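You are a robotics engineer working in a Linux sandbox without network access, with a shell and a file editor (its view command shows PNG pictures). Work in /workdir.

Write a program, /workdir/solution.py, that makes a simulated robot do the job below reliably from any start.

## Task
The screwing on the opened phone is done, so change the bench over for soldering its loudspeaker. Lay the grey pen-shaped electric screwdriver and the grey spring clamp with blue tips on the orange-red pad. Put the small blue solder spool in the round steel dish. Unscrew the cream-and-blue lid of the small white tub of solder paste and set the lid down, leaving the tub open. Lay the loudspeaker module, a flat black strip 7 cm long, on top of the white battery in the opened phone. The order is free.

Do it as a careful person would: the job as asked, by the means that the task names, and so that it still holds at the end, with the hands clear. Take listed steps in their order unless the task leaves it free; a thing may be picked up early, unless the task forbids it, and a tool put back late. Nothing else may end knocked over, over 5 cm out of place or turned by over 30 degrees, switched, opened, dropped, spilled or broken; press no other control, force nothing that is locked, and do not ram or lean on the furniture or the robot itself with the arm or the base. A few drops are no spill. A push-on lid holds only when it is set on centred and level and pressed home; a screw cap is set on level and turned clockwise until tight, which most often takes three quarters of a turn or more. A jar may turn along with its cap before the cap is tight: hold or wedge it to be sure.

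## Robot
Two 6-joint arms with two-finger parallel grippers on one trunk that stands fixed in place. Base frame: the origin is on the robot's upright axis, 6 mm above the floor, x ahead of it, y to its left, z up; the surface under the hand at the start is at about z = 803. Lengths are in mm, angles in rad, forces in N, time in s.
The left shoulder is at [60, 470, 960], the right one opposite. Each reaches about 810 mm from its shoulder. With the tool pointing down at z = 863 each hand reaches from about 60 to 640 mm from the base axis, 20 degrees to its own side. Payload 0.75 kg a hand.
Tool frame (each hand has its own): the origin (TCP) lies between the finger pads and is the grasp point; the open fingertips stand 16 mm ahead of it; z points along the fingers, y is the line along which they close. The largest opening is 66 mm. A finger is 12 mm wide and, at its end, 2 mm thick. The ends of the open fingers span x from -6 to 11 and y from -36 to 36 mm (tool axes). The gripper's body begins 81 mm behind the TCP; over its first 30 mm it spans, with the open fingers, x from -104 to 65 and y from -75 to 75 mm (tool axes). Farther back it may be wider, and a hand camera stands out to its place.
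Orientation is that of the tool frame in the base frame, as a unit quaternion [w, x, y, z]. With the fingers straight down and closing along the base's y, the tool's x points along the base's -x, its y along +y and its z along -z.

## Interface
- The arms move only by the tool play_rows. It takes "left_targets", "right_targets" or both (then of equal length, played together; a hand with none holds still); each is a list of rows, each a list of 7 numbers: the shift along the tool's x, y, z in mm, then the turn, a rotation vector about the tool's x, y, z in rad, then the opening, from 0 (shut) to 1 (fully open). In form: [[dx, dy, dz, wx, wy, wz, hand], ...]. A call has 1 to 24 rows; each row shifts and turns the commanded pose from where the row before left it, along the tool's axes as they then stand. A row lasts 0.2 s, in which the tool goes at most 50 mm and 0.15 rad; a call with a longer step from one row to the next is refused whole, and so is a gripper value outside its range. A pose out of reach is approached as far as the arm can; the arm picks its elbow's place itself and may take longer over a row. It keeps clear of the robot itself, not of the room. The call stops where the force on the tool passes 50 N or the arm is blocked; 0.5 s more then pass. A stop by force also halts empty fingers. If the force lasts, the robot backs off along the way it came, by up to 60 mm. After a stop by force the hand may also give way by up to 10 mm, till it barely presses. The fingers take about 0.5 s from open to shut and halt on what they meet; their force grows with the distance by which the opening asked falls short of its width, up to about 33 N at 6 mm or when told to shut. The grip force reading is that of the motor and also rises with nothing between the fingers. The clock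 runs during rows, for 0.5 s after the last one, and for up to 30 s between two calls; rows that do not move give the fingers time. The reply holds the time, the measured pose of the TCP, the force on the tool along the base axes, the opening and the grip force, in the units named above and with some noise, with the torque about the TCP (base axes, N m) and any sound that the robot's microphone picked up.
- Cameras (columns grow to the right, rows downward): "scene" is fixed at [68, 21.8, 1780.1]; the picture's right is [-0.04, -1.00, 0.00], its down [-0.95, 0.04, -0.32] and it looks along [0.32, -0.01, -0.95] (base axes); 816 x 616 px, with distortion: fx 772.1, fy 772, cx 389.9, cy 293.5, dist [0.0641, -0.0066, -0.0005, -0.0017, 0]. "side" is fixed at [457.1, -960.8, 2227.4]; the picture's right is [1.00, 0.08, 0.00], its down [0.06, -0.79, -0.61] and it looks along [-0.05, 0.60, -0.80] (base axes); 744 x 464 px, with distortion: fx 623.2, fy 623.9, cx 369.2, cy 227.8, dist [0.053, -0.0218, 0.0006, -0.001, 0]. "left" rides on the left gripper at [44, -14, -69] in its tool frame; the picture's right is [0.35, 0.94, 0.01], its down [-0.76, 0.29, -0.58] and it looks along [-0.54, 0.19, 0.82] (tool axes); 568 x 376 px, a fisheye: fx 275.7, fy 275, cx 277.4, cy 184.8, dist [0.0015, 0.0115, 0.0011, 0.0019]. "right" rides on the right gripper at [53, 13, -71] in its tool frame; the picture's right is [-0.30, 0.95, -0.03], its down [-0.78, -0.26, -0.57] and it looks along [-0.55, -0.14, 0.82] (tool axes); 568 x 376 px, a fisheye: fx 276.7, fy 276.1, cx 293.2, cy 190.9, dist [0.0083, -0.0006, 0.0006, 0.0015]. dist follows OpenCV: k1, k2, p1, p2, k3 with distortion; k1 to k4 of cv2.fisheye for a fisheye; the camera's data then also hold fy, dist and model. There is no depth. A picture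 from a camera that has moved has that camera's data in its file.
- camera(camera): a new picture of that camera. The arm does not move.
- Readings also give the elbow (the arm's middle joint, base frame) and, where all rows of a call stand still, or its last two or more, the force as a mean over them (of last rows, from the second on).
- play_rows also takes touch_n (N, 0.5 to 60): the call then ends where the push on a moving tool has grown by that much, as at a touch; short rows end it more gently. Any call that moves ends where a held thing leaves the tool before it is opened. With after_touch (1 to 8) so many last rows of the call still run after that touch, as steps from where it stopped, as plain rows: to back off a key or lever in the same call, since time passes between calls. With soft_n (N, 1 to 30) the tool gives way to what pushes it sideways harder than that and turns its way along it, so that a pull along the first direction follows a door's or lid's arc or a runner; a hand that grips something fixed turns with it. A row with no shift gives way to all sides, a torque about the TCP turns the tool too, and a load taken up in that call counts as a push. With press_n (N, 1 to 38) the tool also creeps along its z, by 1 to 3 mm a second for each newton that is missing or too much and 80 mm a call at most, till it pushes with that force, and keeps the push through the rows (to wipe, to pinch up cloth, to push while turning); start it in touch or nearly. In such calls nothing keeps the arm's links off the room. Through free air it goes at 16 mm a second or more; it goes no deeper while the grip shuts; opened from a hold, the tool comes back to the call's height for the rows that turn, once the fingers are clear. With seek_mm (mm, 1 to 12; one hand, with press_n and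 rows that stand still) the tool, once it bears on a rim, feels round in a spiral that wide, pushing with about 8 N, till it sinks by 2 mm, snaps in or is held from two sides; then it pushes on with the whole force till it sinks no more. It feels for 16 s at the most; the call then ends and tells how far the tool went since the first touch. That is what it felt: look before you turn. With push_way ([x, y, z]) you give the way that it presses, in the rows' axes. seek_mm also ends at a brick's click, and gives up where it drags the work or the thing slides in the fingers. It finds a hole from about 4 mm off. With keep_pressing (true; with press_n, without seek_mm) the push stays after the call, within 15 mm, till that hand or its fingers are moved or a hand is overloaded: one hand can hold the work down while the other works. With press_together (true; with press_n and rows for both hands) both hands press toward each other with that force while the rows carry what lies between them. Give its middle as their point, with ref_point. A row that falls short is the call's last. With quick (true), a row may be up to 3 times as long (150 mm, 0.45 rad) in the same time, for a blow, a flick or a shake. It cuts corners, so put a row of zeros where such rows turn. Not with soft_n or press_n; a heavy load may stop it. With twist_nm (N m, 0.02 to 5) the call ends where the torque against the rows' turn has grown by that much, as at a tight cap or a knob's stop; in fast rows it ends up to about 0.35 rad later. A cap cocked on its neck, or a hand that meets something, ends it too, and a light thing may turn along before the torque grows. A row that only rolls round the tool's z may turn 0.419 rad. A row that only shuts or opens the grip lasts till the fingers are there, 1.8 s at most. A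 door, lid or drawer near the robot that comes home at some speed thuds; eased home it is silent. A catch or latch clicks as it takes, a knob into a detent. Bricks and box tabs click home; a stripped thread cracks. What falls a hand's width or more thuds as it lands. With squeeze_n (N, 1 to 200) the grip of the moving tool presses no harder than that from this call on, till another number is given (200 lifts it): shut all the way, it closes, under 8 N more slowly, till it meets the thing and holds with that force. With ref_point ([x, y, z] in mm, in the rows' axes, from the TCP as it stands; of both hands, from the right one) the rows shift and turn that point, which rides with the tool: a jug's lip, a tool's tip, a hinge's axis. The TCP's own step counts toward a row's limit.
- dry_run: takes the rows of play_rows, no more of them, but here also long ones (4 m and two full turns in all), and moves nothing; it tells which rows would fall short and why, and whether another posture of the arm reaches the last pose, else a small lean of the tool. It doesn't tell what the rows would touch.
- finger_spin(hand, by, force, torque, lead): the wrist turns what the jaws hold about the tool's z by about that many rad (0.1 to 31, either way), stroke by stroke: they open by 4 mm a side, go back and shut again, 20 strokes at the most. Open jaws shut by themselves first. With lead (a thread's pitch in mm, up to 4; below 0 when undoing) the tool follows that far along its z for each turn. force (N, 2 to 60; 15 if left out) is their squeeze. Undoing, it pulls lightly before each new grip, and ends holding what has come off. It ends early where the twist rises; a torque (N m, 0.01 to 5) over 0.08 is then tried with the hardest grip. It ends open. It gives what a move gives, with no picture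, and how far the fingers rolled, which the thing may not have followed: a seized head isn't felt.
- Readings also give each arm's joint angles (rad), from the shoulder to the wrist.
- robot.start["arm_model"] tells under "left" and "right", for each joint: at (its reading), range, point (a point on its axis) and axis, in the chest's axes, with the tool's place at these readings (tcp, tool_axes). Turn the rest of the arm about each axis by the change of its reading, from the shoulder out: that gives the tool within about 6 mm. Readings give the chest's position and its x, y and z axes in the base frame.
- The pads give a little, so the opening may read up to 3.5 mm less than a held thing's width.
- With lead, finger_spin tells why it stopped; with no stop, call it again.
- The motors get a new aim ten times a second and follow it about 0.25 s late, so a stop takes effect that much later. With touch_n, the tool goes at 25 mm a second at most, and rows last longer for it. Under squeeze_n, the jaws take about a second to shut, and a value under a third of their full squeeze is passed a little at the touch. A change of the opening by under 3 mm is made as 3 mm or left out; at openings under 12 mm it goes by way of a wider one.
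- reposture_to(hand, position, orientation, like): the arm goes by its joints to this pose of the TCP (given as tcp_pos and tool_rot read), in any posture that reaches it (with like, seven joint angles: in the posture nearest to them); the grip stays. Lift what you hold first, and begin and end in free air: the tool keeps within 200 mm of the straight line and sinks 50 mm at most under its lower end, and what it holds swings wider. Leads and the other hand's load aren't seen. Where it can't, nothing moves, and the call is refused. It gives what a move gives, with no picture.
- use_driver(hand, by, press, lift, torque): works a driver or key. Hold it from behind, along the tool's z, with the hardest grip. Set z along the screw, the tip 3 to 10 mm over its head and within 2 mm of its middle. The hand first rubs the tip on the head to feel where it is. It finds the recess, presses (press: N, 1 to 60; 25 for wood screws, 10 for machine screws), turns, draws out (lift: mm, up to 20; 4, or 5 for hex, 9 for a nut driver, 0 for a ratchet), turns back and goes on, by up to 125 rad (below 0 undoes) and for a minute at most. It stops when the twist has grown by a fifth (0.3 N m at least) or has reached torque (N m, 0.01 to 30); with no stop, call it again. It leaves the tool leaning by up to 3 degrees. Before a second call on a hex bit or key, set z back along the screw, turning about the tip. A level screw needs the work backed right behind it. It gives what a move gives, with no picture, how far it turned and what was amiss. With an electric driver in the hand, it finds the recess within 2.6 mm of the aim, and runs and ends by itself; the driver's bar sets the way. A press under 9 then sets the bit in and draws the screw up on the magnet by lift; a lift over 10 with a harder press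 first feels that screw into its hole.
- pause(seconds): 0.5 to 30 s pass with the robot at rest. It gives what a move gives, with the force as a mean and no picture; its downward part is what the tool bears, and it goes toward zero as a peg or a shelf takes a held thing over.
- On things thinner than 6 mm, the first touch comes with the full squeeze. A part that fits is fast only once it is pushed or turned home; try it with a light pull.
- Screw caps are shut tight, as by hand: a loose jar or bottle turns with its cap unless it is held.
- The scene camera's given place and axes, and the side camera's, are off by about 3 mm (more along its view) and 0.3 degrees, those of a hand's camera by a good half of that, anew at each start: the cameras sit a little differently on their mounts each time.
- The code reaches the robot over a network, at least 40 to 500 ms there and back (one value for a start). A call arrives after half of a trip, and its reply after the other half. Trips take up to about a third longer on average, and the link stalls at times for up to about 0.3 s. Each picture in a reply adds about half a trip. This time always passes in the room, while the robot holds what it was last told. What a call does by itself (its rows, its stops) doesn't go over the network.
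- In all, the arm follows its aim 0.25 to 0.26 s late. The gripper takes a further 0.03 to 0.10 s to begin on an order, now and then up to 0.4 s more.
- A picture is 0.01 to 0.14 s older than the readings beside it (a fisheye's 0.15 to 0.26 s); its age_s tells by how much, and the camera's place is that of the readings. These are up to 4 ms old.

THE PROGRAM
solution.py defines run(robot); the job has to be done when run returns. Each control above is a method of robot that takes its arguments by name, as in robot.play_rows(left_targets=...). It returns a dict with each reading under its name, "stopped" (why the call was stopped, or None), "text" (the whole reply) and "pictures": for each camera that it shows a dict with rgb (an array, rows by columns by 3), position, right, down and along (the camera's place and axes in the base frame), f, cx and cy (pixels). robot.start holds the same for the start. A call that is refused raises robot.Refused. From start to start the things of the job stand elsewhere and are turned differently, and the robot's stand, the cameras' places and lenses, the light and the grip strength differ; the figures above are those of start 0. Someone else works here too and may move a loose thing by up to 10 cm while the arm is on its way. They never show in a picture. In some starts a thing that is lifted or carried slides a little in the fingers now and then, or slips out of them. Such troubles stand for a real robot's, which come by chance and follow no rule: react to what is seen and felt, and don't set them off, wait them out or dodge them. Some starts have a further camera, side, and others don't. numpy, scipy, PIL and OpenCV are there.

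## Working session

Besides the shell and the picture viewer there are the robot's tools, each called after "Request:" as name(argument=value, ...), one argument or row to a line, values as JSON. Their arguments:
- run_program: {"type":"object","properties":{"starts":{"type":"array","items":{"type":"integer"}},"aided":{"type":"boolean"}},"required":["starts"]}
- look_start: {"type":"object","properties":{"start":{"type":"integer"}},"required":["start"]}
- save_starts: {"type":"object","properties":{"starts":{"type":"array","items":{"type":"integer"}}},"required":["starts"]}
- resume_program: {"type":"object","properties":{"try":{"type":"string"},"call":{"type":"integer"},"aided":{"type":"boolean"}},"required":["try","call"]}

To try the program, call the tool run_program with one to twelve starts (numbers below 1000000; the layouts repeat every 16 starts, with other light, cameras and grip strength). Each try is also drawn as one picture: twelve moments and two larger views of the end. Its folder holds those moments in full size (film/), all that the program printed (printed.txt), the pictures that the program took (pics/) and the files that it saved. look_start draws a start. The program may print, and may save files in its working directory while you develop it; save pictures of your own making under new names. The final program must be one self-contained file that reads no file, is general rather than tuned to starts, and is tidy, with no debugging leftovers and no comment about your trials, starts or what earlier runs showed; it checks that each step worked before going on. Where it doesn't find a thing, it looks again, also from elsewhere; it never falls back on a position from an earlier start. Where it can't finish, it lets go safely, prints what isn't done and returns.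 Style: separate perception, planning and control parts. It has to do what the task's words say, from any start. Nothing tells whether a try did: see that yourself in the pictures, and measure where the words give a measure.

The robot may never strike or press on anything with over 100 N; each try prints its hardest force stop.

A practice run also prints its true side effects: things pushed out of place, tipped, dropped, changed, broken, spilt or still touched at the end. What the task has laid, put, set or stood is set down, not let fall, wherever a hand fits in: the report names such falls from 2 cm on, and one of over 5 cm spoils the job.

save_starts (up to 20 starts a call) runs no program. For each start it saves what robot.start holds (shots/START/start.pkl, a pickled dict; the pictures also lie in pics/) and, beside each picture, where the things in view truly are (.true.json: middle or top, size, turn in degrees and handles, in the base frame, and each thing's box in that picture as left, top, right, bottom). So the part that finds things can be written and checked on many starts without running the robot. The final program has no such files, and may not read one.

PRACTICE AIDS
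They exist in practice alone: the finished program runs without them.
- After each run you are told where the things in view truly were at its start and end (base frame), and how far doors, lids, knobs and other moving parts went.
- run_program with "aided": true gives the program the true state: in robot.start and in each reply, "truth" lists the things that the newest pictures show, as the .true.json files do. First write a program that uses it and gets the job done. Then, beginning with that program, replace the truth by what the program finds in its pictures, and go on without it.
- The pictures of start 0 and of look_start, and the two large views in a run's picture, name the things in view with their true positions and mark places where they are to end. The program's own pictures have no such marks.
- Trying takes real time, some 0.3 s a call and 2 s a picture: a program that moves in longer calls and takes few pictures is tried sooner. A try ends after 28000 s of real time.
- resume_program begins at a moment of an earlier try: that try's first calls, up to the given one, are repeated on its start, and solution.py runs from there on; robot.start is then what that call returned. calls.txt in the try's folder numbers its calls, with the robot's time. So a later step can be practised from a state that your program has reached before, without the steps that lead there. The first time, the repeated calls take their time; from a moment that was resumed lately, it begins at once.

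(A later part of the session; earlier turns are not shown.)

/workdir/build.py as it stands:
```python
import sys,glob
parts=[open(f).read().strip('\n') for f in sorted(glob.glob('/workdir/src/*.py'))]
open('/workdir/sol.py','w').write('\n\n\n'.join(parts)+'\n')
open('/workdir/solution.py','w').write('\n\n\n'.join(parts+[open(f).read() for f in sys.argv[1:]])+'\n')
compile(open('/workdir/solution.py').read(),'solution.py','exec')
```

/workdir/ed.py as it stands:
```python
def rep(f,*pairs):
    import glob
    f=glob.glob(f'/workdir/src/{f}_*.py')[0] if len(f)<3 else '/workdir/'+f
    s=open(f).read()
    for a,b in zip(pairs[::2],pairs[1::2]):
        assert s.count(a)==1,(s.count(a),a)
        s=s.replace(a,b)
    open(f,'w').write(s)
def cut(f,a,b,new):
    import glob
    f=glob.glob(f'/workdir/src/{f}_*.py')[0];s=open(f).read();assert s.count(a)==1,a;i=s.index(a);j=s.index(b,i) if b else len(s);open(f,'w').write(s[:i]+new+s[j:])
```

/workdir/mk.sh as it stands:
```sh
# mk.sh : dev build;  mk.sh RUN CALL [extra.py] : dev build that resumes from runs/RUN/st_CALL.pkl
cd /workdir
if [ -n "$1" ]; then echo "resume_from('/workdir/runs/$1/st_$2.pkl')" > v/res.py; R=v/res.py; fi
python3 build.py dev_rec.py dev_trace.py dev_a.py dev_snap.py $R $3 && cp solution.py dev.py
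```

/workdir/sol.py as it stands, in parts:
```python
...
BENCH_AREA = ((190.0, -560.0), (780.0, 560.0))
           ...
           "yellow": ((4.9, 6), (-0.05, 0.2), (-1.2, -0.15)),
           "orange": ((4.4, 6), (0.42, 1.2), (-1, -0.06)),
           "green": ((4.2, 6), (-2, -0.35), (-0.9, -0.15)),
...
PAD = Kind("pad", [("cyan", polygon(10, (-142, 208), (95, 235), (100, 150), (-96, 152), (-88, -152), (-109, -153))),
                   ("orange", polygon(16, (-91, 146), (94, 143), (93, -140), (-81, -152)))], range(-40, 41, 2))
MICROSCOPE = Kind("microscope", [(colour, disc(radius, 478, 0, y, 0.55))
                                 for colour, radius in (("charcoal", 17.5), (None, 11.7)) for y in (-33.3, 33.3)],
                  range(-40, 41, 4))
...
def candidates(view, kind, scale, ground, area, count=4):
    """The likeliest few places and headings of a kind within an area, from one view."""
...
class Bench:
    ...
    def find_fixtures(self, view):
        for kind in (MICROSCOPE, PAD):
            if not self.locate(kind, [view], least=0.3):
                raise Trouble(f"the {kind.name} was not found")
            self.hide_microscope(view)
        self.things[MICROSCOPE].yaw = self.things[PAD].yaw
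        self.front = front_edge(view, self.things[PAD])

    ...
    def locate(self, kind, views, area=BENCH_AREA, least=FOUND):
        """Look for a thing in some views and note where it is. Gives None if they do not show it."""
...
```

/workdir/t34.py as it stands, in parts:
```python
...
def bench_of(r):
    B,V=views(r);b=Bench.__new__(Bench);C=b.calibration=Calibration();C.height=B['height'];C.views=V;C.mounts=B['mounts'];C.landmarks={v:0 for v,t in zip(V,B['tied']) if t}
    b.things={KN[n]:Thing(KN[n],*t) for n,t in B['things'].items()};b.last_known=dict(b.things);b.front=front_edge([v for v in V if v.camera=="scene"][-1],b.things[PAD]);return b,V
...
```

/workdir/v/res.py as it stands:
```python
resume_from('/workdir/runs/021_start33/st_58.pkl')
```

```bash
cd /workdir && cat t51.py t34.py; sed -n 1,60p cam.py; cat src/b_views.py
```

```text
# pad's shades and score parts, in the first scene view of each run
from t34 import *
import glob
for run in sorted(glob.glob('runs/02[15]*')+glob.glob('runs/01[78]*')):
    b,V=bench_of(run[5:]);t=b.things[PAD];v=[v for v in V if v.camera=='scene'][0];o=run[-2:]
    for c,sp in PAD.spots.items():
        px=v.project(t.at(sp));sh=sample(v.shades,px)[sample(v.valid,px)>0];o+=f' {np.median(sh,0).astype(float).round(2).tolist()} {likeness(sh,c).mean():.2f}'
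    print(o,f'{seen_share(v,t):.2f} {score_in(v,t):.2f}')
from t28 import *
KN={k.name:k for k in (PAD,MICROSCOPE,*LOOSE_THINGS,LID,OPEN_TUB)}
def bench_of(r):
    B,V=views(r);b=Bench.__new__(Bench);C=b.calibration=Calibration();C.height=B['height'];C.views=V;C.mounts=B['mounts'];C.landmarks={v:0 for v,t in zip(V,B['tied']) if t}
    b.things={KN[n]:Thing(KN[n],*t) for n,t in B['things'].items()};b.last_known=dict(b.things);b.front=front_edge([v for v in V if v.camera=="scene"][-1],b.things[PAD]);return b,V
if __name__=='__main__':
  for r,p,y in (('012_start7',[327.6,20,718],104),('012_start15',[275.4,-9.8,760],102)):
    b,V=bench_of(r);o=''
    for i,v in enumerate(V[:42]):
        t=b.things[SPEAKER]=Thing(SPEAKER,np.array(p)+[1.5,-1,0],np.radians(y+2),b.scale)
        if seen_share(v,t)>.7: s=b.locate(SPEAKER,[v],around(t.place,14),.1);o+=f' {i}{v.camera[:2]}:{s.score if s else 0:.2f}'
    print(o)
import numpy as np, cv2, pickle, json
class Cam:
    def __init__(s,p):
        s.rgb=p.get('rgb'); s.pos=np.array(p['position'],float)
        R=np.array([p['right'],p['down'],p['along']],float)
        u,_,vt=np.linalg.svd(R); s.R=u@vt
        s.fx=p['f'];s.fy=p.get('fy',p['f']);s.cx=p['cx'];s.cy=p['cy'];s.d=np.array(p.get('dist',[0]*5),float);s.fish=p.get('model')=='fisheye'
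    def project(s,P):
        Q=(np.asarray(P,float)-s.pos)@s.R.T
        x,y,z=Q[...,0],Q[...,1],Q[...,2]
        d=s.d
        if s.fish:
            r=np.hypot(x,y)+1e-9; t=np.arctan2(r,z); t2=t*t
            k=t*(1+t2*(d[0]+t2*(d[1]+t2*(d[2]+t2*d[3]))))/r
            a,b=x*k,y*k
        else:
            x=x/z;y=y/z;r2=x*x+y*y;k=1+r2*(d[0]+r2*(d[1]+r2*d[4]))
            a=x*k+2*d[2]*x*y+d[3]*(r2+2*x*x); b=y*k+d[2]*(r2+2*y*y)+2*d[3]*x*y
        return np.stack([s.fx*a+s.cx,s.fy*b+s.cy],-1)
    def ortho(s,z,x0,x1,y0,y1,res=1.0):
        xs=np.arange(x1,x0,-res);ys=np.arange(y1,y0,-res)
        X,Y=np.meshgrid(xs,ys,indexing='ij')
        uv=s.project(np.stack([X,Y,np.full_like(X,z,dtype=float)],-1)).astype(np.float32)
        return cv2.remap(s.rgb,uv[...,0],uv[...,1],cv2.INTER_CUBIC)
def load(s): return pickle.load(open(f'/workdir/shots/{s}/start.pkl','rb'))
def truth(s):
    T={}
    import glob
    for k in [s]+[j for j in range(s%16,200,16) if j!=s]:
      for f in glob.glob(f'/workdir/shots/{k}/pics/*.true.json'):
        for t in json.load(open(f))['things']: T.setdefault(t['name'],t)
    return T
def save(n,im): cv2.imwrite('/workdir/v/'+n,im[...,::-1] if im.ndim==3 else im)
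def grid(ims,n):
    ims=list(ims)
    while len(ims)%n: ims.append(np.zeros_like(ims[0]))
    return np.vstack([np.hstack(ims[i:i+n]) for i in range(0,len(ims),n)])
def bench(s):
    T=truth(s)
    sc=(T['red test probe']['centre'][2]-T['solder paste tub']['foot_top_z'][0])/224.
    a=np.array(T['heat pad']['centre'][:2]);b=np.array(T['red test probe']['centre'][:2])
    yaw=np.radians(T['heat pad']['yaw']+90)
    R=np.array([[np.cos(yaw),-np.sin(yaw),0],[np.sin(yaw),np.cos(yaw),0],[0,0,1]])
    return np.array([a[0],a[1],T['solder paste tub']['foot_top_z'][0]]),R,sc
from scipy.spatial.transform import Rotation as Rot
def q2R(q): return Rot.from_quat([q[1],q[2],q[3],q[0]]).as_matrix()
# =============================================================================
# Perception: pictures and their geometry
# =============================================================================

# Corners of one finger in tool axes, with y counted outward from its pad.
FINGER_CORNERS = np.array([(7.8, 0.5, 16), (-2.1, 0.5, 16), (7.8, 2.3, 16), (-2.1, 2.3, 16),
                           (20.5, 7.1, -45), (-24.7, 7.1, -45), (20.5, 27.8, -45), (-24.7, 27.8, -45),
                           (20.5, 7.1, -70), (-24.7, 7.1, -70)])
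# Stretches of its outline as the hand's camera sees it: two corners, and shares of the way between them.
FINGER_OUTLINE = ((6, 2, 0.45, 0.95), (0, 1, 0.25, 0.75), (1, 5, 0.05, 0.55))
FISHEYE_FIELD = 1.02


def finger_corners(opening):
    return [(FINGER_CORNERS + [0, opening / 2, 0]) * [1, side, 1] for side in (1, -1)]


@dataclass(eq=False)
class View:
    """One picture. The camera's pose has x to the picture's right, y down and z along the view."""
    camera: str
    rgb: np.ndarray
    lens: dict
    given: np.ndarray  # the camera's pose as it was reported
    pose: np.ndarray  # and as it is best known
    valid: np.ndarray  # 1 where the picture shows the bench and nothing in front of it
    joints: np.ndarray = None  # as read, if the camera rides on a hand
    opening: float = 0.0

    @classmethod
    def of(cls, camera, picture, joints=None, opening=0.0):
        pose = shift(picture["position"])
        left, _, right = np.linalg.svd(np.transpose([picture[axis] for axis in ("right", "down", "along")]))
        pose[:3, :3] = left @ right
        lens = {"fisheye": picture.get("model") == "fisheye",
                "focal": np.array([picture["f"], picture.get("fy", picture["f"])]),
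                "centre": np.array([picture["cx"], picture["cy"]]),
                "dist": np.r_[picture.get("dist", []), np.zeros(5)][:5]}
        rgb = np.ascontiguousarray(picture["rgb"], np.uint8)
        off_axis = norm((np.indices(rgb.shape[1::-1]).T - lens["centre"]) / lens["focal"])
        valid = np.ascontiguousarray(off_axis < (FISHEYE_FIELD if lens["fisheye"] else np.inf), np.uint8)
        return cls(camera, rgb, lens, pose, pose, valid, joints, opening)

    def pixels_of(self, local):
        """Pixels of points given in the camera's axes."""
        k1, k2, k3, k4, k5 = self.lens["dist"]
        if self.lens["fisheye"]:
            across = np.hypot(local[..., X], local[..., Y]) + 1e-9
            angle = np.arctan2(across, local[..., Z])
            square = np.minimum(angle**2, 1.5)
            bent = angle * (1 + square * (k1 + square * (k2 + square * (k3 + square * k4))))
            plane = local[..., :2] * (bent / across)[..., None]
        else:
            x, y = np.moveaxis(local[..., :2] / np.maximum(local[..., Z:], 1), -1, 0)
            square = np.minimum(x * x + y * y, 2)
            gain = 1 + square * (k1 + square * (k2 + square * k5))
            plane = np.stack([x * gain + 2 * k3 * x * y + k4 * (square + 2 * x * x),
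                              y * gain + 2 * k4 * x * y + k3 * (square + 2 * y * y)], -1)
        return plane * self.lens["focal"] + self.lens["centre"]

    def project(self, points):
        return self.pixels_of((points - place_of(self.pose)) @ self.pose[:3, :3])

    def pixel_size(self, point):
        return norm(point - place_of(self.pose)) / self.lens["focal"][0]

    def hide(self, corners):
        """Mask what a convex body covers, given by its corners in the camera's axes."""
        edges = np.linspace(corners[:, None], corners[None], 7).reshape(-1, 3)
        hull = cv2.convexHull(np.clip(self.pixels_of(edges), -3000, 3000).astype(np.int32))
        cv2.fillConvexPoly(self.valid, hull, 0)
        cv2.polylines(self.valid, [hull], True, 0, 12 if self.lens["fisheye"] else 3)

    def without(self, outline):
        """The same view with a flat polygon masked, given by its corners in the base frame."""
        view = replace(self, valid=self.valid.copy())
        view.shades = self.shades
        ring = np.linspace(outline, np.roll(outline, -1, 0), 30, axis=1).reshape(-1, 3)
        cv2.fillPoly(view.valid, [np.clip(self.project(ring), -3000, 3000).astype(np.int32)], 0)
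        return view

    def hide_balls(self, centres, radii):
        for pixel, radius in zip(self.project(centres), radii / self.pixel_size(centres)):
            cv2.circle(self.valid, np.clip(pixel, -3000, 3000).astype(int), int(radius) + 2, 0, -1)

    def blur_for(self, grid):
        """The blur, in pixels, that keeps a level grid's samples from missing anything."""
        return 0.4 * norm(grid[0, 1] - grid[0, 0]) / self.pixel_size(grid[::8, ::8]).min()

    @cached_property
    def shades(self):
        """Lightness, redness and blueness as logarithms, without the camera's colour cast."""
        red, green, blue = np.moveaxis(np.log(blurred(self.rgb, 0.6) + 8), -1, 0)
        shades = np.stack([(red + green + blue) / 3, red - green, blue - green], -1)
        pale = shades[(shades[..., 0] > 4.9) & (self.rgb.max(-1) < 252) & (norm(shades[..., 1:]) < 0.25)]
        if len(pale) > 200:
            shades[..., 1:] -= np.median(pale[pale[:, 0] >= np.median(pale[:, 0]), 1:], 0)
        return shades


def blurred(image, width):
    return cv2.GaussianBlur(image.astype(np.float32), (0, 0), width)


def sample(image, pixels):
    """An image's values at an array of pixels; zero outside it."""
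    if not pixels.size:
        return np.zeros(pixels.shape[:-1] + image.shape[2:], image.dtype)
    grid = pixels.astype(np.float32).reshape(-1, pixels.shape[-2], 2)
    return cv2.remap(image, grid, None, cv2.INTER_LINEAR).reshape(pixels.shape[:-1] + image.shape[2:])


def level_grid(low, high, height, cell):
    """Points of a level rectangle, indexed by x and then y."""
    xs, ys = np.meshgrid(np.arange(low[X], high[X], cell), np.arange(low[Y], high[Y], cell), indexing="ij")
    return np.stack([xs, ys, np.full_like(xs, height)], -1)
```

```bash
cd /workdir && export OMP_NUM_THREADS=1 OPENBLAS_NUM_THREADS=1 && python3 - <<'E'
from ed import *
rep('d','"orange": ((4.4, 6), (0.42, 1.2), (-1, -0.06)),','"orange": ((4.4, 6), (0.4, 1.2), (-1, 0)),')
rep('dd','''        for kind in (MICROSCOPE, PAD):
            if not self.locate(kind, [view], least=0.3):
''','''        for kind, least in ((MICROSCOPE, 0.3), (PAD, 0.18)):  # the microscope hides half of the pad
            if not self.locate(kind, [view], least=least) and kind not in self.things:
''')
E
sh mk.sh; cat t28.py | head -20; cat > t52.py <<'E'
# fixtures found anew in each scene view of each run
from t34 import *
import glob,time
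for run in sorted(glob.glob('runs/02[15]*')+glob.glob('runs/01[78]*')):
    b,V=bench_of(run[5:]);T=dict(b.things);o=run[-2:]
    v=[v for v in V if v.camera=='scene'][0]
    b.things={};b.front=None
    t0=time.time()
    c=candidates(v,PAD,b.scale,b.height,BENCH_AREA)
    p=b.locate(PAD,[v],least=.18)
    print(o,'cands',[round(float(x.score),2) for x in c],f'{p.score:.2f}',(p.place-T[PAD].place).round(1),round(np.degrees(p.yaw-T[PAD].yaw),2),'mic',round(T[MICROSCOPE].score,2),f'{time.time()-t0:.1f}s')
E
python3 t52.py
```

```text
from sol import *
import pickle,cam,sys,re
from lg import log
np.set_printoptions(suppress=True,linewidth=200,precision=1)
def views(r):
    B=pickle.load(open(f'runs/{r}/bench.pkl','rb'));return B,[View(**v) for v in B['views']]
if __name__=='__main__':
  ims=[]
  for r in ('011_start1','011_start7'):
    B,V=views(r);v=[v for v,t in zip(V,B['tied']) if v.camera=='right' and not t][0]
    ims.append(cv2.resize(v.rgb[60:330,150:450],None,fx=2.5,fy=2.5,interpolation=cv2.INTER_CUBIC))
  cam.save('p.jpg',cam.grid(ims,2))
20 cands [0.5, 0.27, 0.2, 0.18] 0.60 [-0.1  0.1  0.1] 0.03 mic 0.0 0.7s
21 cands [0.43, 0.25, 0.21, 0.16] 0.53 [-0.2 -0.2  0.1] -0.01 mic 0.0 0.6s
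22 cands [0.46, 0.21, 0.19, 0.19] 0.58 [-0.4  0.2 -0.1] -0.09 mic 0.0 0.7s
24 cands [0.52, 0.31, 0.16] 0.57 [ 0.3 -0.6 -0.1] 0.05 mic 0.0 0.6s
25 cands [0.45, 0.25, 0.16] 0.59 [-0.1 -0.   0.2] -0.03 mic 0.0 0.6s
27 cands [0.45, 0.25, 0.2, 0.15] 0.59 [ 0.  -0.9  0.4] 0.26 mic 0.0 0.7s
16 cands [0.37, 0.15] 0.49 [ 1.7  0.9 -0.1] -0.04 mic 0.0 0.6s
18 cands [0.41, 0.22, 0.15] 0.53 [-0.3 -0.2  0.2] -0.09 mic 0.0 0.6s
19 cands [0.42, 0.2, 0.17] 0.56 [-0.1 -0.1  0.2] -0.03 mic 0.0 0.6s
23 cands [0.53, 0.33, 0.19, 0.19] 0.58 [-0.5 -0.4  0.1] 0.13 mic 0.0 0.7s
26 cands [0.35, 0.2] 0.49 [-0.1 -0.1  0.1] -0.03 mic 0.0 0.6s
27 cands [0.46, 0.25, 0.19, 0.17] 0.59 [-0.1 -0.4  0.1] 0.26 mic 0.0 0.7s
28 cands [0.33, 0.16] 0.44 [-0.4 -1.   0. ] 0.01 mic 0.0 0.6s
29 cands [0.48, 0.26, 0.17] 0.58 [-0.  -0.1  0.1] -0.05 mic 0.0 0.6s
30 cands [0.46, 0.26, 0.18] 0.57 [-0.4 -0.2  0.1] -0.06 mic 0.0 0.6s
31 cands [0.45, 0.24, 0.17, 0.16] 0.56 [-0.4 -0.7  0.1] -0.04 mic 0.0 0.7s
32 cands [0.36, 0.19, 0.17] 0.48 [-2.9 -0.9  0.1] -0.03 mic 0.0 0.6s
33 cands [0.41, 0.2, 0.18, 0.15] 0.51 [-0.2 -0.2 -0. ] -0.02 mic 0.0 0.6s
34 cands [0.49, 0.25, 0.19, 0.18] 0.58 [-0.  -0.4  0.1] -0.02 mic 0.0 0.7s
35 cands [0.42, 0.2, 0.2, 0.16] 0.53 [-0.3  0.   0. ] -0.01 mic 0.0 0.7s
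36 cands [0.52, 0.35, 0.2, 0.16] 0.60 [-3.   1.9  0.1] -0.18 mic 0.0 0.7s
37 cands [0.31, 0.16] 0.42 [-0.2  0.7 -0. ] 0.32 mic 0.0 0.6s
38 cands [0.43, 0.23, 0.21, 0.17] 0.55 [-0.3  0.6  0. ] 0.17 mic 0.0 0.6s
39 cands [0.26] 0.38 [-0.3 -0.6  0.3] -0.17 mic 0.0 0.5s
40 cands [0.38, 0.21, 0.16] 0.49 [ 0.4  0.6 -0.1] 0.14 mic 0.0 0.6s
41 cands [0.46, 0.24] 0.57 [-0.5  0.3 -0.1] 0.03 mic 0.0 0.6s
42 cands [0.29] 0.37 [-0.3 -0.3  0. ] 0.06 mic 0.0 0.5s
43 cands [0.43, 0.25, 0.2, 0.17] 0.58 [-0.1 -0.5 -0. ] -0.02 mic 0.0 0.7s
```

```bash
cd /workdir && export OMP_NUM_THREADS=1 OPENBLAS_NUM_THREADS=1 && python3 - <<'E'
from ed import *
rep('d','''(93, -140), (-81, -152)))], range(-40, 41, 2))''','''(93, -140), (-81, -152)))],
           range(-40, 41, 2), least_seen=0.6)''')
E
sh mk.sh; cat > t52.py <<'E'
# fixtures found anew in each scene view of each run
from t34 import *
import glob,time
for run in sorted(glob.glob('runs/02[15]*')+glob.glob('runs/01[78]*')):
    b,V=bench_of(run[5:]);T=dict(b.things);o=run[-2:]
    v=[v for v in V if v.camera=='scene'][0];v.valid[:]=1
    b.things={};b.front=None
    cm=candidates(v,MICROSCOPE,b.scale,b.height,BENCH_AREA)
    b.find_fixtures(v);p=b.things[PAD];m=b.things[MICROSCOPE]
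    c=candidates(v,PAD,b.scale,b.height,BENCH_AREA)
    print(o,[round(float(x.score),2) for x in c[:2]],f'{p.score:.2f}',(p.place-T[PAD].place).round(1),'mic',[round(float(x.score),2) for x in cm[:2]],round(m.score,2))
E
python3 t52.py
```

```text
20 [0.64, 0.35] 0.58 [-0.   0.1 -0. ] mic [0.61, 0.46] 0.75
21 [0.64, 0.37] 0.53 [-0.1 -0.   0.2] mic [0.5, 0.39] 0.65
22 [0.64, 0.28] 0.57 [-0.2  0.2 -0.2] mic [0.66, 0.42] 0.86
24 [0.61, 0.37] 0.58 [-0.3  0.3 -0.1] mic [0.54, 0.4] 0.79
25 [0.58, 0.26] 0.54 [0.1 0.1 0.3] mic [0.56, 0.32] 0.64
27 [0.62, 0.32] 0.58 [ 0.1 -0.8  0.4] mic [0.65, 0.45] 0.84
16 [0.59, 0.29] 0.48 [ 1.6  0.3 -0.1] mic [0.45, 0.28] 0.59
18 [0.6, 0.33] 0.52 [-0.3 -0.2  0.2] mic [0.68, 0.35] 0.79
19 [0.57, 0.3] 0.52 [-0.2 -0.2  0.1] mic [0.6, 0.26] 0.73
23 [0.62, 0.33] 0.57 [-0.3 -0.5 -0.1] mic [0.65, 0.4] 0.83
26 [0.55, 0.31] 0.49 [ 0.2 -0.2  0.1] mic [0.66, 0.3] 0.76
27 [0.63, 0.36] 0.58 [ 0.1 -0.3 -0.1] mic [0.64, 0.45] 0.85
28 [0.51, 0.26] 0.43 [-0.2 -0.5 -0. ] mic [0.44, 0.33] 0.56
29 [0.6, 0.33] 0.58 [ 0.  -0.2 -0. ] mic [0.57, 0.35] 0.72
30 [0.6, 0.35] 0.57 [-0.4 -0.3 -0.1] mic [0.6, 0.33] 0.78
31 [0.63, 0.34] 0.53 [-0.3 -0.3  0. ] mic [0.54, 0.36] 0.54
32 [0.57, 0.28] 0.47 [-2.8 -0.3  0.1] mic [0.5, 0.36] 0.6
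33 [0.61, 0.29] 0.51 [-0.3 -0.3  0. ] mic [0.71, 0.29] 0.81
34 [0.61, 0.35] 0.57 [-0.  -0.4  0.3] mic [0.68, 0.54] 0.8
35 [0.61, 0.32] 0.53 [-0.3  0.4  0.2] mic [0.64, 0.4] 0.84
36 [0.62, 0.34] 0.59 [-2.9  2.2 -0.1] mic [0.58, 0.38] 0.85
37 [0.48, 0.24] 0.39 [-0.2  1.   0. ] mic [0.51, 0.3] 0.6
38 [0.62, 0.31] 0.55 [-0.4  0.2  0. ] mic [0.71, 0.4] 0.84
39 [0.43, 0.24] 0.34 [-0.4 -0.5  0.3] mic [0.53, 0.27] 0.58
40 [0.57, 0.28] 0.49 [-0.1 -0.1 -0.1] mic [0.65, 0.32] 0.78
41 [0.59, 0.31] 0.55 [-0.3  0.3 -0. ] mic [0.62, 0.29] 0.77
42 [0.46, 0.23] 0.36 [-0.2 -0.3  0. ] mic [0.51, 0.4] 0.61
43 [0.58, 0.31] 0.56 [-0.2 -0.3  0.1] mic [0.73, 0.49] 0.86
```

```bash
cd /workdir && export OMP_NUM_THREADS=1 OPENBLAS_NUM_THREADS=1 && python3 build.py && timeout 550 python3 mock.py 2>&1 | tail -30; sh mk.sh 025_start37 94
```

```text
1: 0s 3s 1s 2s 3s 57 673 19 12 ('left', -18, -1, 4, 76) spoo(79,31,28) scre(121,36,29) clam(50,33,47) tub(51,45,75) lid(43,56,56) open(54,32,16) loud(62,27,29)
3: 0s 4s 4s 3s 1s 57 686 67 12 ('left', -14, -1, 4, 55) spoo(59,31,31) scre(125,38,26) clam(64,41,57) tub(41,45,94) lid(50,57,51) open(42,32,33) loud(63,27,28)
4: 0s 2s 2s 1s 2s 58 649 57 12 ('right', -18, -1, 4, 54) spoo(49,32,39) scre(123,37,29) clam(60,34,47) tub(51,45,75) lid(48,57,50) open(54,32,16) loud(62,30,27)
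2: 0s 5s 2s 3s 3s 57 655 16 8 ('left', -13, 9, 4, 121) spoo(62,30,34) scre(113,34,26) clam(52,39,42) tub(45,45,80) lid(46,56,48) open(31,33,27) loud(47,26,28)
8: 1s 3s 1s 1s 1s 57 670 13 11 ('left', -8, -1, 4, 65) spoo(48,33,41) scre(118,37,33) clam(46,36,48) tub(44,45,75) lid(43,56,50) open(47,32,16) loud(58,27,28)
5: 1s 5s 3s 1s 10s 57 637 99 11 ('left', -15, -1, 4, 67) spoo(18,37,43) scre(119,37,30) clam(48,34,37) tub(47,45,73) lid(47,57,44) open(49,32,15) loud(17,38,69)
9: 1s 4s 3s 2s 5s 57 680 32 11 ('left', -13, -1, 4, 102) spoo(53,31,37) scre(115,37,28) clam(54,41,53) tub(48,45,75) lid(35,56,61) open(50,32,15) loud(58,25,23)
7: 1s 5s 5s 3s 1s 57 666 14 9 ('left', -16, 9, 4, 99) spoo(50,31,36) scre(109,32,24) clam(52,40,45) tub(24,45,84) lid(43,55,47) open(33,33,28) loud(54,26,29)
10: 0s 3s 5s 2s 1s 57 711 61 11 ('left', -14, -1, 4, 63) spoo(47,32,26) scre(126,37,29) clam(37,41,92) tub(46,44,92) lid(51,55,52) open(44,33,33) loud(64,28,29)
14: 0s 3s 2s 1s 2s 57 641 18 11 ('left', -17, -1, 4, 79) spoo(42,31,32) scre(116,34,28) clam(49,33,39) tub(42,45,76) lid(42,56,43) open(45,32,16) loud(53,26,28)
12: 2s 2s 1s 1s 1s 58 641 71 12 ('right', -18, -1, 4, 64) spoo(31,37,52) scre(125,37,28) clam(65,35,48) tub(51,45,74) lid(51,57,50) open(54,32,15) loud(63,30,27)
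15: 0s 2s 1s 9s 1s 57 701 17 11 ('left', -8, -1, 4, 77) spoo(43,27,28) scre(115,34,31) clam(52,33,42) tub(34,45,101) lid(52,56,69) open(33,36,42) loud(54,26,27)
```

Request:
resume_program(
  try="025_start37",
  call=94,
  aided=true,
)

```text
start 37: the program ran to its end; ended at 524 s after 95 calls; force stops 0; side effects: none; picture: runs/028_start37/film.png
truly, at the start (base frame, mm): electric screwdriver middle [445.0, -96.0, 822.0], turned -78.0 degrees; heat pad middle [574.0, -9.0, 828.0], turned -85.0 degrees; solder spool middle [328.0, 130.0, 826.0], turned -9.0 degrees; parts dish top [332.0, 344.0, 814.0], turned -102.0 degrees; solder paste tub middle [375.0, 194.0, 821.0], turned -98.0 degrees; loudspeaker module middle [396.0, 84.0, 814.0], turned 5.0 degrees; phone battery middle [376.0, -13.0, 820.0], turned -81.0 degrees; spring clamp middle [391.0, -249.0, 818.0], turned 0.0 degrees; red test probe middle [426.0, 81.0, 1038.0], turned 110.0 degrees; microscope head middle [470.0, 94.0, 1167.0], slid to -0.0 (shut -21.0, open 21.0); focus knob middle [552.0, 142.0, 1167.0], turned to -0.0 degrees (shut -150.0, open 150.0); loosen button middle [449.0, -109.0, 832.0], slid to -0.0 (shut 0.0, open 1.0); tighten button middle [445.0, -92.0, 832.0], slid to -0.0 (shut 0.0, open 1.0); lint-free wipe middle [397.0, -185.0, 815.0], its own corners [[349.0, -157.0, 812.0], [361.0, -228.0, 812.0], [445.0, -213.0, 812.0], [434.0, -146.0, 812.0]], 100% lying open; opened phone middle [378.0, -26.0, 820.0], turned -81.0 degrees; padded envelope middle [385.0, -46.0, 813.0], turned -96.0 degrees
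truly, at the end (base frame, mm): electric screwdriver middle [566.0, -20.0, 839.0], turned -130.0 degrees; heat pad middle [574.0, -9.0, 828.0], turned -85.0 degrees; solder spool middle [330.0, 354.0, 830.0], turned 3.0 degrees; parts dish top [332.0, 345.0, 814.0], turned -103.0 degrees; solder paste tub middle [376.0, 193.0, 821.0], turned -99.0 degrees; loudspeaker module middle [381.0, -11.0, 824.0], turned -78.0 degrees; phone battery middle [377.0, -13.0, 820.0], turned -81.0 degrees; spring clamp middle [530.0, 7.0, 835.0], turned -130.0 degrees; spray trigger middle [390.0, -461.0, 824.0], turned to -0.0 degrees (shut 0.0, open 22.0); alcohol sprayer middle [387.0, -414.0, 829.0], turned 24.0 degrees; parts dish middle [332.0, 345.0, 823.0], turned -103.0 degrees; cotton bud middle [395.0, -340.0, 814.0], turned -23.0 degrees; thin rubber ring middle [360.0, -284.0, 813.0], turned -85.0 degrees; orange pliers middle [520.0, -489.0, 816.0], turned 1.0 degrees; pliers arm middle [526.0, -500.0, 817.0], turned to -0.0 degrees (shut 0.0, open 28.0); blank card middle [463.0, 310.0, 812.0], turned -85.0 degrees
truly, parts that move: microscope head slides from -21 (shut) to 21 (open) mm: -0 at the start, -0 to -0 on the way, -0 at the end; focus knob turns from -150 (shut) to 150 (open) degrees: -0 at the start, -0 to -0 on the way, -0 at the end; loosen button slides from 0 (shut) to 1 (open) mm: -0 at the start, -0 to -0 on the way, -0 at the end; tighten button slides from 0 (shut) to 1 (open) mm: -0 at the start, -0 to -0 on the way, -0 at the end; clamp arm turns from 0 (shut) to 26 (open) degrees: -0 at the start, -0 to -0 on the way, -0 at the end; spray trigger turns from 0 (shut) to 22 (open) degrees: -0 at the start, -0 to -0 on the way, -0 at the end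; pliers arm turns from 0 (shut) to 28 (open) degrees: -0 at the start, -0 to -0 on the way, -0 at the end; sprung jaw slides from 0 (shut) to 15 (open) mm: -0 at the start, -0 to -0 on the way, -0 at the end
The bench is changed over.
```

```bash
cd /workdir && cat dev_a.py dev_trace.py | head -80; cut -c1-200 runs/028_start37/trace.txt | head -120
```

```text
FOL=[];_f=Arm.follow
def follow(s,way):
    a=dict(h=s.hand,i=len(REC.log),q0=s.read_joints(),way=s.calibration.read_joints(s.hand,way),w=s.order);_f(s,way);FOL.append(dict(a,q1=s.read_joints()))
Arm.follow=follow
_lh=TubOpener.lid_height
def lh(s): P(' rel',tips_of(np.linalg.inv(s.held.frame)@s.left.pose),s.left.width,s.right.width);return _lh(s)
TubOpener.lid_height=lh
_ho=TubOpener.hand_over
def ho(s):
    H=s.handover;P('HO',place_of(H.frame),np.degrees([yaw_of(H.frame),np.arccos(H.frame[2,2]),*H.stroke]));_ho(s);P('holder',tips_of(np.linalg.inv(s.held.frame)@s.right.pose))
TubOpener.hand_over=ho
_to=tub_offset
def tub_offset(v,F,s): o=_to(v,F,s);P('offset',o);return o
_go=Arm.go
def go(s,route,stride):
    _go(s,route,stride);P('  go',s.hand[0],tips_of(s.pose)-tips_of(route[-1]))
Arm.go=go
_si=Station.__init__;ST=[]
def si(s,r): ST.append(s);_si(s,r)
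Station.__init__=si
_ti=Trouble.__init__
def ti(s,*a): P('TROUBLE',*a);_ti(s,*a)
Trouble.__init__=ti
_fb=Station.free_both
def fb(s):
    import traceback;P(traceback.format_exc()[-900:]) if not isinstance(__import__('sys').exc_info()[1],Trouble) else 0;_fb(s)
Station.free_both=fb
_run=run
def run(robot):
    global REC
    REC=robot=Rec(robot)
    try: _run(robot)
    finally:
        robot.dump();pickle.dump(FOL,open('follow.pkl','wb'));dump_bench(ST[0])
def traced(cls,*names):
    for n in names:
        def wrap(f,n=n):
            def g(self,*a,**k):
                t=time.process_time();r=f(self,*a,**k);TRACE(self,n,a,k,r,time.process_time()-t);return r
            return g
        setattr(cls,n,wrap(getattr(cls,n)))
OUT=open('trace.txt','w')
def P(*a): print(len(REC.log)-1,*a,file=OUT,flush=True)
def TRACE(self,n,a,k,r,t):
    if n=='move': m=step_between(a[0][-1],self.pose);P(' move',self.hand[0],len(a[0]),tips_of(self.pose),'miss',tips_of(self.pose)-tips_of(a[0][-1]),round(np.degrees(norm(m[3:])),1),'F',self.read('force'),'w',self.width)
    elif n=='grip': P(' grip',a,self.width,self.read('grip_force'),tips_of(self.pose))
    elif n=='locate': P(' locate',a[0].name,[v.camera[0] for v in a[1]][:3],r and (r.place,round(np.degrees(r.yaw)),round(float(r.scale),3),round(float(r.score),2)),f'{t:.1f}s')
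    elif n=='add': P(' add',r.camera,'h',round(self.height,1),self.calibration.errors[r]*[1,1,1,1e3,1e3,1e3],f'{t:.1f}s')
    elif n=='approach': L=np.linalg.inv(r.thing.pose)@r.grasp;P('approach',a[0].name,r.hand,'cost',round(r.cost),tips_of(L),'yaw',round(np.degrees(yaw_of(L))),'pitch',round(np.degrees(np.arccos(-L[2,2]))),'goal',r.thing_at(r.release).place)
    else: P(n,*(getattr(x,'name','') for x in a))
traced(Arm,'move','grip');traced(Bench,'locate','add');traced(Station,'approach','take','set_down','transfer','search','survey')
def dump_bench(S):
    C=S.bench.calibration
    pickle.dump(dict(views=[dict(camera=v.camera,rgb=v.rgb,lens=v.lens,given=v.given,pose=v.pose,valid=v.valid,joints=v.joints,opening=v.opening) for v in C.views],tied=[v in C.landmarks for v in C.views],height=C.height,mounts=C.mounts,errors={k:e for k,e in C.errors.items() if isinstance(k,str)},things={k.name:(t.place,t.yaw,t.scale) for k,t in S.bench.things.items()}),open('bench.pkl','wb'))
0 STEP open the tub and set its lid down
2   go r [-0.5  0.3 -1.9]
2  move r 1 [ 299.5 -479.7  998.1] miss [-0.5  0.3 -1.9] 0.4 F [11.3  0.6  2.2] w 66.0
3  locate microscope ['s'] (array([404.9,  90. , 814.7]), 5, 0.993, 0.59) 0.5s
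3  locate pad ['s'] (array([572.2,  -3.8, 814.6]), 5, 1.004, 0.34) 0.4s
3  add scene h 814.5 [0. 0. 0. 0. 0. 0.] 0.9s
4   go l [ 1.7  0.4 -1.3]
4  move l 1 [374.  195.9 861.2] miss [ 1.7  0.4 -1.3] 0.4 F [-9.6  8.4 -0.2] w 65.9
6  add left h 814.5 [ 0.2 -0.1  0.1  0.4  1.   1.6] 1.8s
6  locate tub ['l'] (array([372.7, 195.5, 815. ]), 329, 1.004, 0.78) 0.5s
6 approach tub left cost 0 [ 0.  -0.  15.6] yaw -170 pitch 0 goal [372.7 195.5 815. ]
8   go l [ 0.5  0.5 -0.6]
8  move l 1 [373.2 196.  849.5] miss [ 0.5  0.5 -0.6] 0.3 F [ 3.3 -2.   5. ] w 48.2
9   go l [ 0.6  0.2 -1.5]
9  move l 1 [373.3 195.8 829.1] miss [ 0.6  0.2 -1.5] 0.5 F [ 3.4 -2.8  5. ] w 48.2
10  grip (np.float64(38.54365294626955), 200, 'tub') 36.6 30.2 [371.1 197.7 826.1]
11   go l [-0.3 -0.7  0.5]
11  move l 1 [370.8 197.  846.2] miss [-0.3 -0.7  0.5] 0.4 F [-1.1  1.3 -9. ] w 36.6
11 take 
12   go l [ 0.1 -0.5 -0.1]
12  move l 1 [347.5 189.7 860.7] miss [ 0.1 -0.5 -0.1] 0.3 F [13.4 -8.7 -4.8] w 36.6
12 HO [348.2 181.5 847.5] [  95.2   31.8 -150.    30. ]
15   go r [ 0.2 -0.9 -2.1]
15  move r 1 [353.4 125.6 879.7] miss [ 0.2 -0.9 -2.1] 0.5 F [-11.4 -15.1   4.7] w 52.0
16   go r [ 1.2 -0.1 -1.3]
16  move r 1 [351.8 156.1 862. ] miss [ 1.2 -0.1 -1.3] 0.4 F [-11.  -17.7   5.4] w 52.0
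18 offset [ 0.  -2.   3.5]
19   go r [-0.7 -0.1 -1.7]
19  move r 2 [349.  187.8 846.1] miss [-0.7 -0.1 -1.7] 0.5 F [-12.2 -19.9   5.2] w 52.0
21   go l [-0.1  0.9 -2.8]
22   go l [-0.6 -0.5  0.5]
22  move l 1 [346.2 189.3 859.5] miss [-0.6 -0.5  0.5] 0.6 F [-1.1  0.4 -9.7] w 36.6
23  grip (np.float64(35.13093367498527), 200, 'tub') 33.5 30.1 [348.6 189.  845.8]
23 holder [ 6.9 -2.4  0.1]
25   go l [ 1.1 -0.7  1.8]
26   go l [-0.1  0.3 -0.1]
26  move l 2 [345.3 198.7 874.4] miss [-0.1  0.3 -0.1] 0.2 F [13.  -6.2 -3. ] w 50.6
27   go l [-0.4  0.9 -3.1]
28   go l [ 1.8 -1.3  3.3]
29   go l [-1.   0.3 -3.3]
30   go l [ 0.3 -1.   0.4]
30  move l 1 [346.3 190.3 863.4] miss [ 0.3 -1.   0.4] 0.5 F [-1.3  1.1 -9.8] w 50.6
31  grip (np.float64(38.54365294626955), 200, 'lid') 37.0 30.0 [347.5 191.3 863.4]
33  rel [ 0.4 -2.  17.9] 37.0 33.5
34   go l [-2.3  0.  -6.5]
34  rel [ 0.8 -2.3 18.1] 37.0 33.5
37   go l [-1.3 -0.  -2.4]
38   go l [ 0.1 -1.1  2.6]
39   go l [ 0.3  1.3 -1.1]
39  move l 2 [343.8 201.7 874.1] miss [ 0.3  1.3 -1.1] 0.4 F [ 2.9 -2.1  6.4] w 51.0
40   go l [ 1.2  0.8 -0.7]
40  move l 1 [345.3 194.8 863.9] miss [ 1.2  0.8 -0.7] 0.3 F [-8.3  6.9  3.6] w 51.0
41  grip (np.float64(38.54365294626955), 200, 'lid') 37.0 30.3 [346.1 194.2 863.5]
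43  rel [-2.4 -2.3 21.7] 37.0 33.5
44   go l [-0.8 -1.3 -0.1]
44  rel [-2.7 -0.6 32.2] 37.0 33.5
45   go l [-0.6 -0.9 -2. ]
45  move l 1 [342.6 199.  869.9] miss [-0.6 -0.9 -2. ] 0.5 F [ 2.6 -1.8  5.8] w 37.0
47   go l [ 0.6 -0.4 -1. ]
47  move l 1 [347.2 247.1 851.1] miss [ 0.6 -0.4 -1. ] 0.5 F [-9.2  8.2 -0.5] w 37.0
48   go l [ 1.3 -0.7  3.7]
50   go l [ 0.2 -0.9  1.3]
50  move l 1 [350.8 249.2 863.8] miss [ 0.2 -0.9  1.3] 0.1 F [-1.9 -0.1 -9.3] w 49.0
51 set_down 
53  add left h 814.5 [ 0.2 -0.2  0.1 -0.3  1.   0.9] 1.8s
53  locate lid ['l'] (array([350.7, 246.9, 815.3]), 195, 0.994, 0.86) 0.5s
55   go l [ 1.4 -0.5 -0.2]
55  move l 1 [346.  198.  869.6] miss [ 1.4 -0.5 -0.2] 0.2 F [13.8 -5.1 -3.4] w 51.0
56   go l [-0.5  0.9 -1.2]
56  move l 1 [345.2 189.1 852. ] miss [-0.5  0.9 -1.2] 0.6 F [-9.9  6.9  2.7] w 51.0
57  grip (np.float64(38.54365294626955), 20, 'open tub') 34.2 17.1 [346.8 187.6 852.5]
59   go r [ 0.4  0.7 -1.5]
59  move r 1 [352.4 160.5 858.2] miss [ 0.4  0.7 -1.5] 0.2 F [12.6 20.7 -8.6] w 52.5
60   go r [ 0.8  0.6 -1.8]
60  move r 1 [354.  127.1 880. ] miss [ 0.8  0.6 -1.8] 0.6 F [12.2 17.7 -6.3] w 52.5
62   go r [ 1.1 -0.3 -2.3]
62  move r 1 [ 301.1 -480.3  997.7] miss [ 1.1 -0.3 -2.3] 0.7 F [-10.   -0.9  -6.2] w 52.5
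63   go l [-0.4  0.3 -1.2]
63  move l 1 [370.7 198.1 839. ] miss [-0.4  0.3 -1.2] 0.5 F [-11.7  11.7  -0.7] w 34.2
64   go l [ 1.5 -2.5  4.5]
66   go l [ 0.2 -1.8  1.4]
66  move l 1 [373.  192.8 863.9] miss [ 0.2 -1.8  1.4] 0.3 F [-0.9  2.3 -9.1] w 46.2
67 set_down 
69  add left h 814.5 [ 0.2 -0.   0.2  0.3  0.6  0.9] 1.8s
69  locate open tub ['l'] (array([373.9, 194.2, 814.5]), -31, 1.016, 0.94) 0.2s
69 STEP lay the loudspeaker on the battery
71   go l [-1.   0.9 -1.5]
71  move l 3 [367.  100.9 861. ] miss [-1.   0.9 -1.5] 0.5 F [-10.6  15.   -1. ] w 66.0
73  add left h 814.4 [ 0.1 -0.  -0.2 -0.2  0.2  0.9] 1.7s
73  locate loudspeaker ['l'] (array([395.7,  85.4, 814.9]), 364, 1.035, 0.76) 0.5s
73 approach loudspeaker left cost 65 [-14.5   4.   -4.3] yaw -1 pitch 4 goal [374.1 -10.2 825.2]
75   go l [ 0.1 -1.8 -1.2]
76   go l [ 0.4 -0.7  1.1]
76  move l 1 [379.5  87.5 838.2] miss [ 0.4 -0.7  1.1] 0.3 F [ 12.  -17.2  -2.2] w 26.1
77   go l [-0.6  0.7  3.2]
79  grip (np.float64(17.591793772863166), 12, 'loudspeaker') 14.8 9.8 [379.9  90.2 814. ]
80   go l [ 0.  -0.2  1.7]
80  move l 1 [378.1  90.  842.2] miss [ 0.  -0.2  1.7] 0.2 F [-2.   3.7 -8.6] w 14.8
80 take 
83   go l [ 0.8 -0.9 -2.6]
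84   go l [-0.9 -0.1  0.5]
84  move l 3 [375.4   6.  840.9] miss [-0.9 -0.1  0.5] 0.5 F [  9.8 -16.2  -4. ] w 14.8
86  add left h 814.5 [-0.  -0.1  0.2 -1.5 -0.7 -0.7] 1.1s
86  locate phone ['l'] None 0.6s
86  locate phone ['l'] None 1.1s
87   go l [ 1.  -0.5  1.5]
89   go l [ 0.7 -1.   2.3]
89  move l 1 [377.2   6.9 864.9] miss [ 0.7 -1.   2.3] 0.1 F [-3.9  2.5 -6.3] w 25.7
90 set_down 
92  add left h 814.7 [-0.3 -0.   0.  -0.7  0.9 -0.6] 1.8s
92  locate loudspeaker ['l'] (array([380.3, -12.3, 825.6]), -78, 1.08, 0.85) 0.5s
92 transfer loudspeaker 
94   go l [-0.1 -2.  -0.8]
94  move l 2 [299.9 478.  999.2] miss [-0.1 -2.  -0.8] 0.2 F [ 1.3 -0.6 -8.7] w 65.7
95  locate microscope ['s'] (array([404.9,  90. , 814.9]), 5, 0.992, 0.6) 0.5s
95  locate pad ['s'] (array([572.4,  -2. , 814.8]), 6, 1.011, 0.35) 0.4s
95  add scene h 814.7 [0. 0. 0. 0. 0. 0.] 0.8s
95  locate phone ['s'] (array([374.7, -10.8, 814.7]), 279, 1.009, 0.62) 0.5s
95  locate dish ['s'] (array([330.1, 345.5, 814.8]), -7, 1.029, 0.72) 0.2s
95  locate spool ['s'] (array([328.4, 343.8, 816.7]), 30, 0.986, 0.81) 0.1s
```

View /workdir/runs/028_start37/film.png

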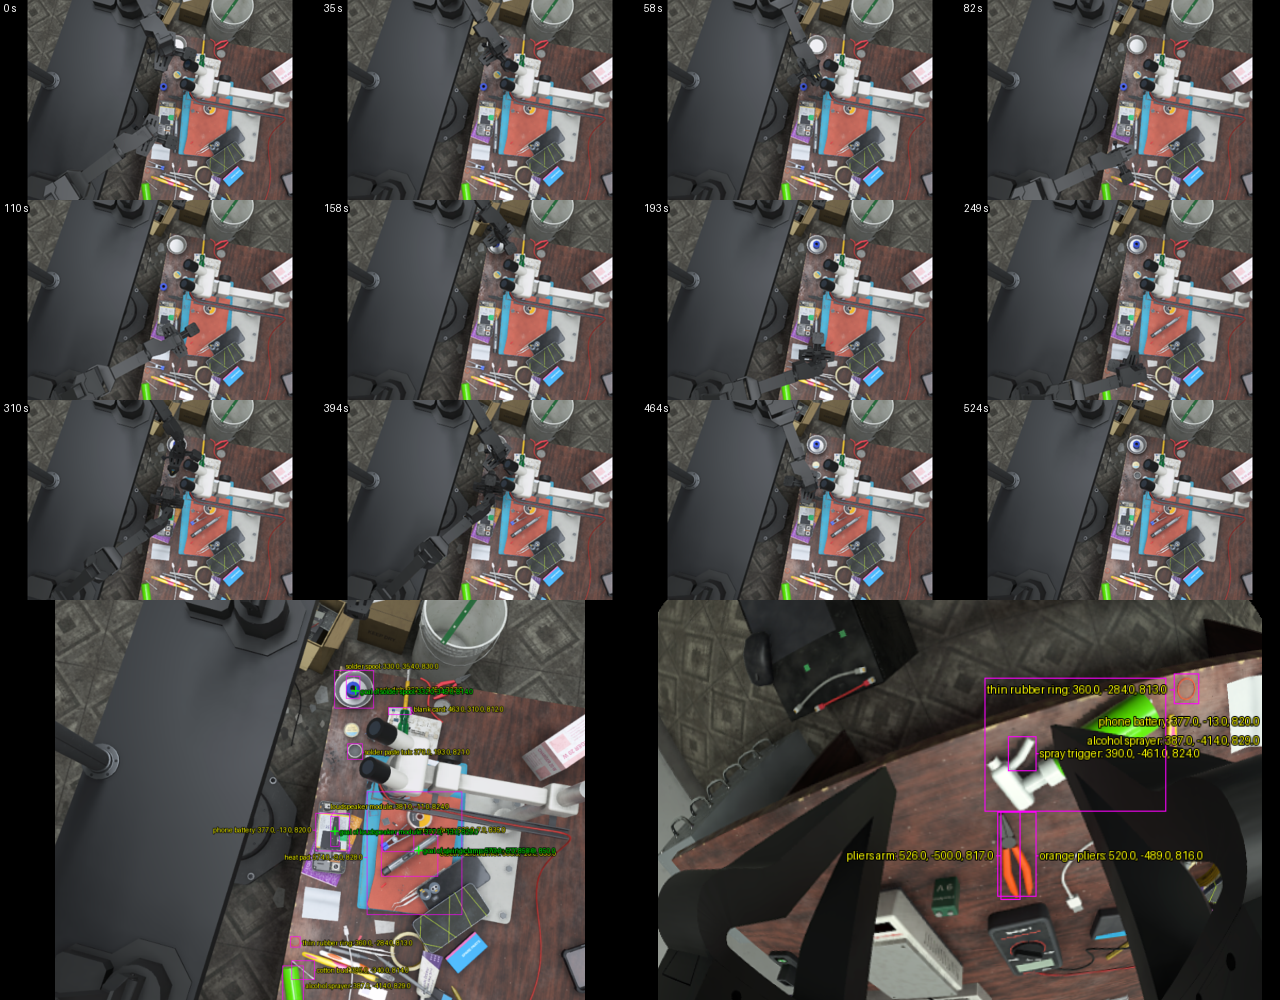

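```bash
cd /workdir && sh mk.sh && rm -rf src_029 && cp -r src src_029 && df -h . | tail -1
```

```text
/dev/vda        252G   11G   71G  14% /
```

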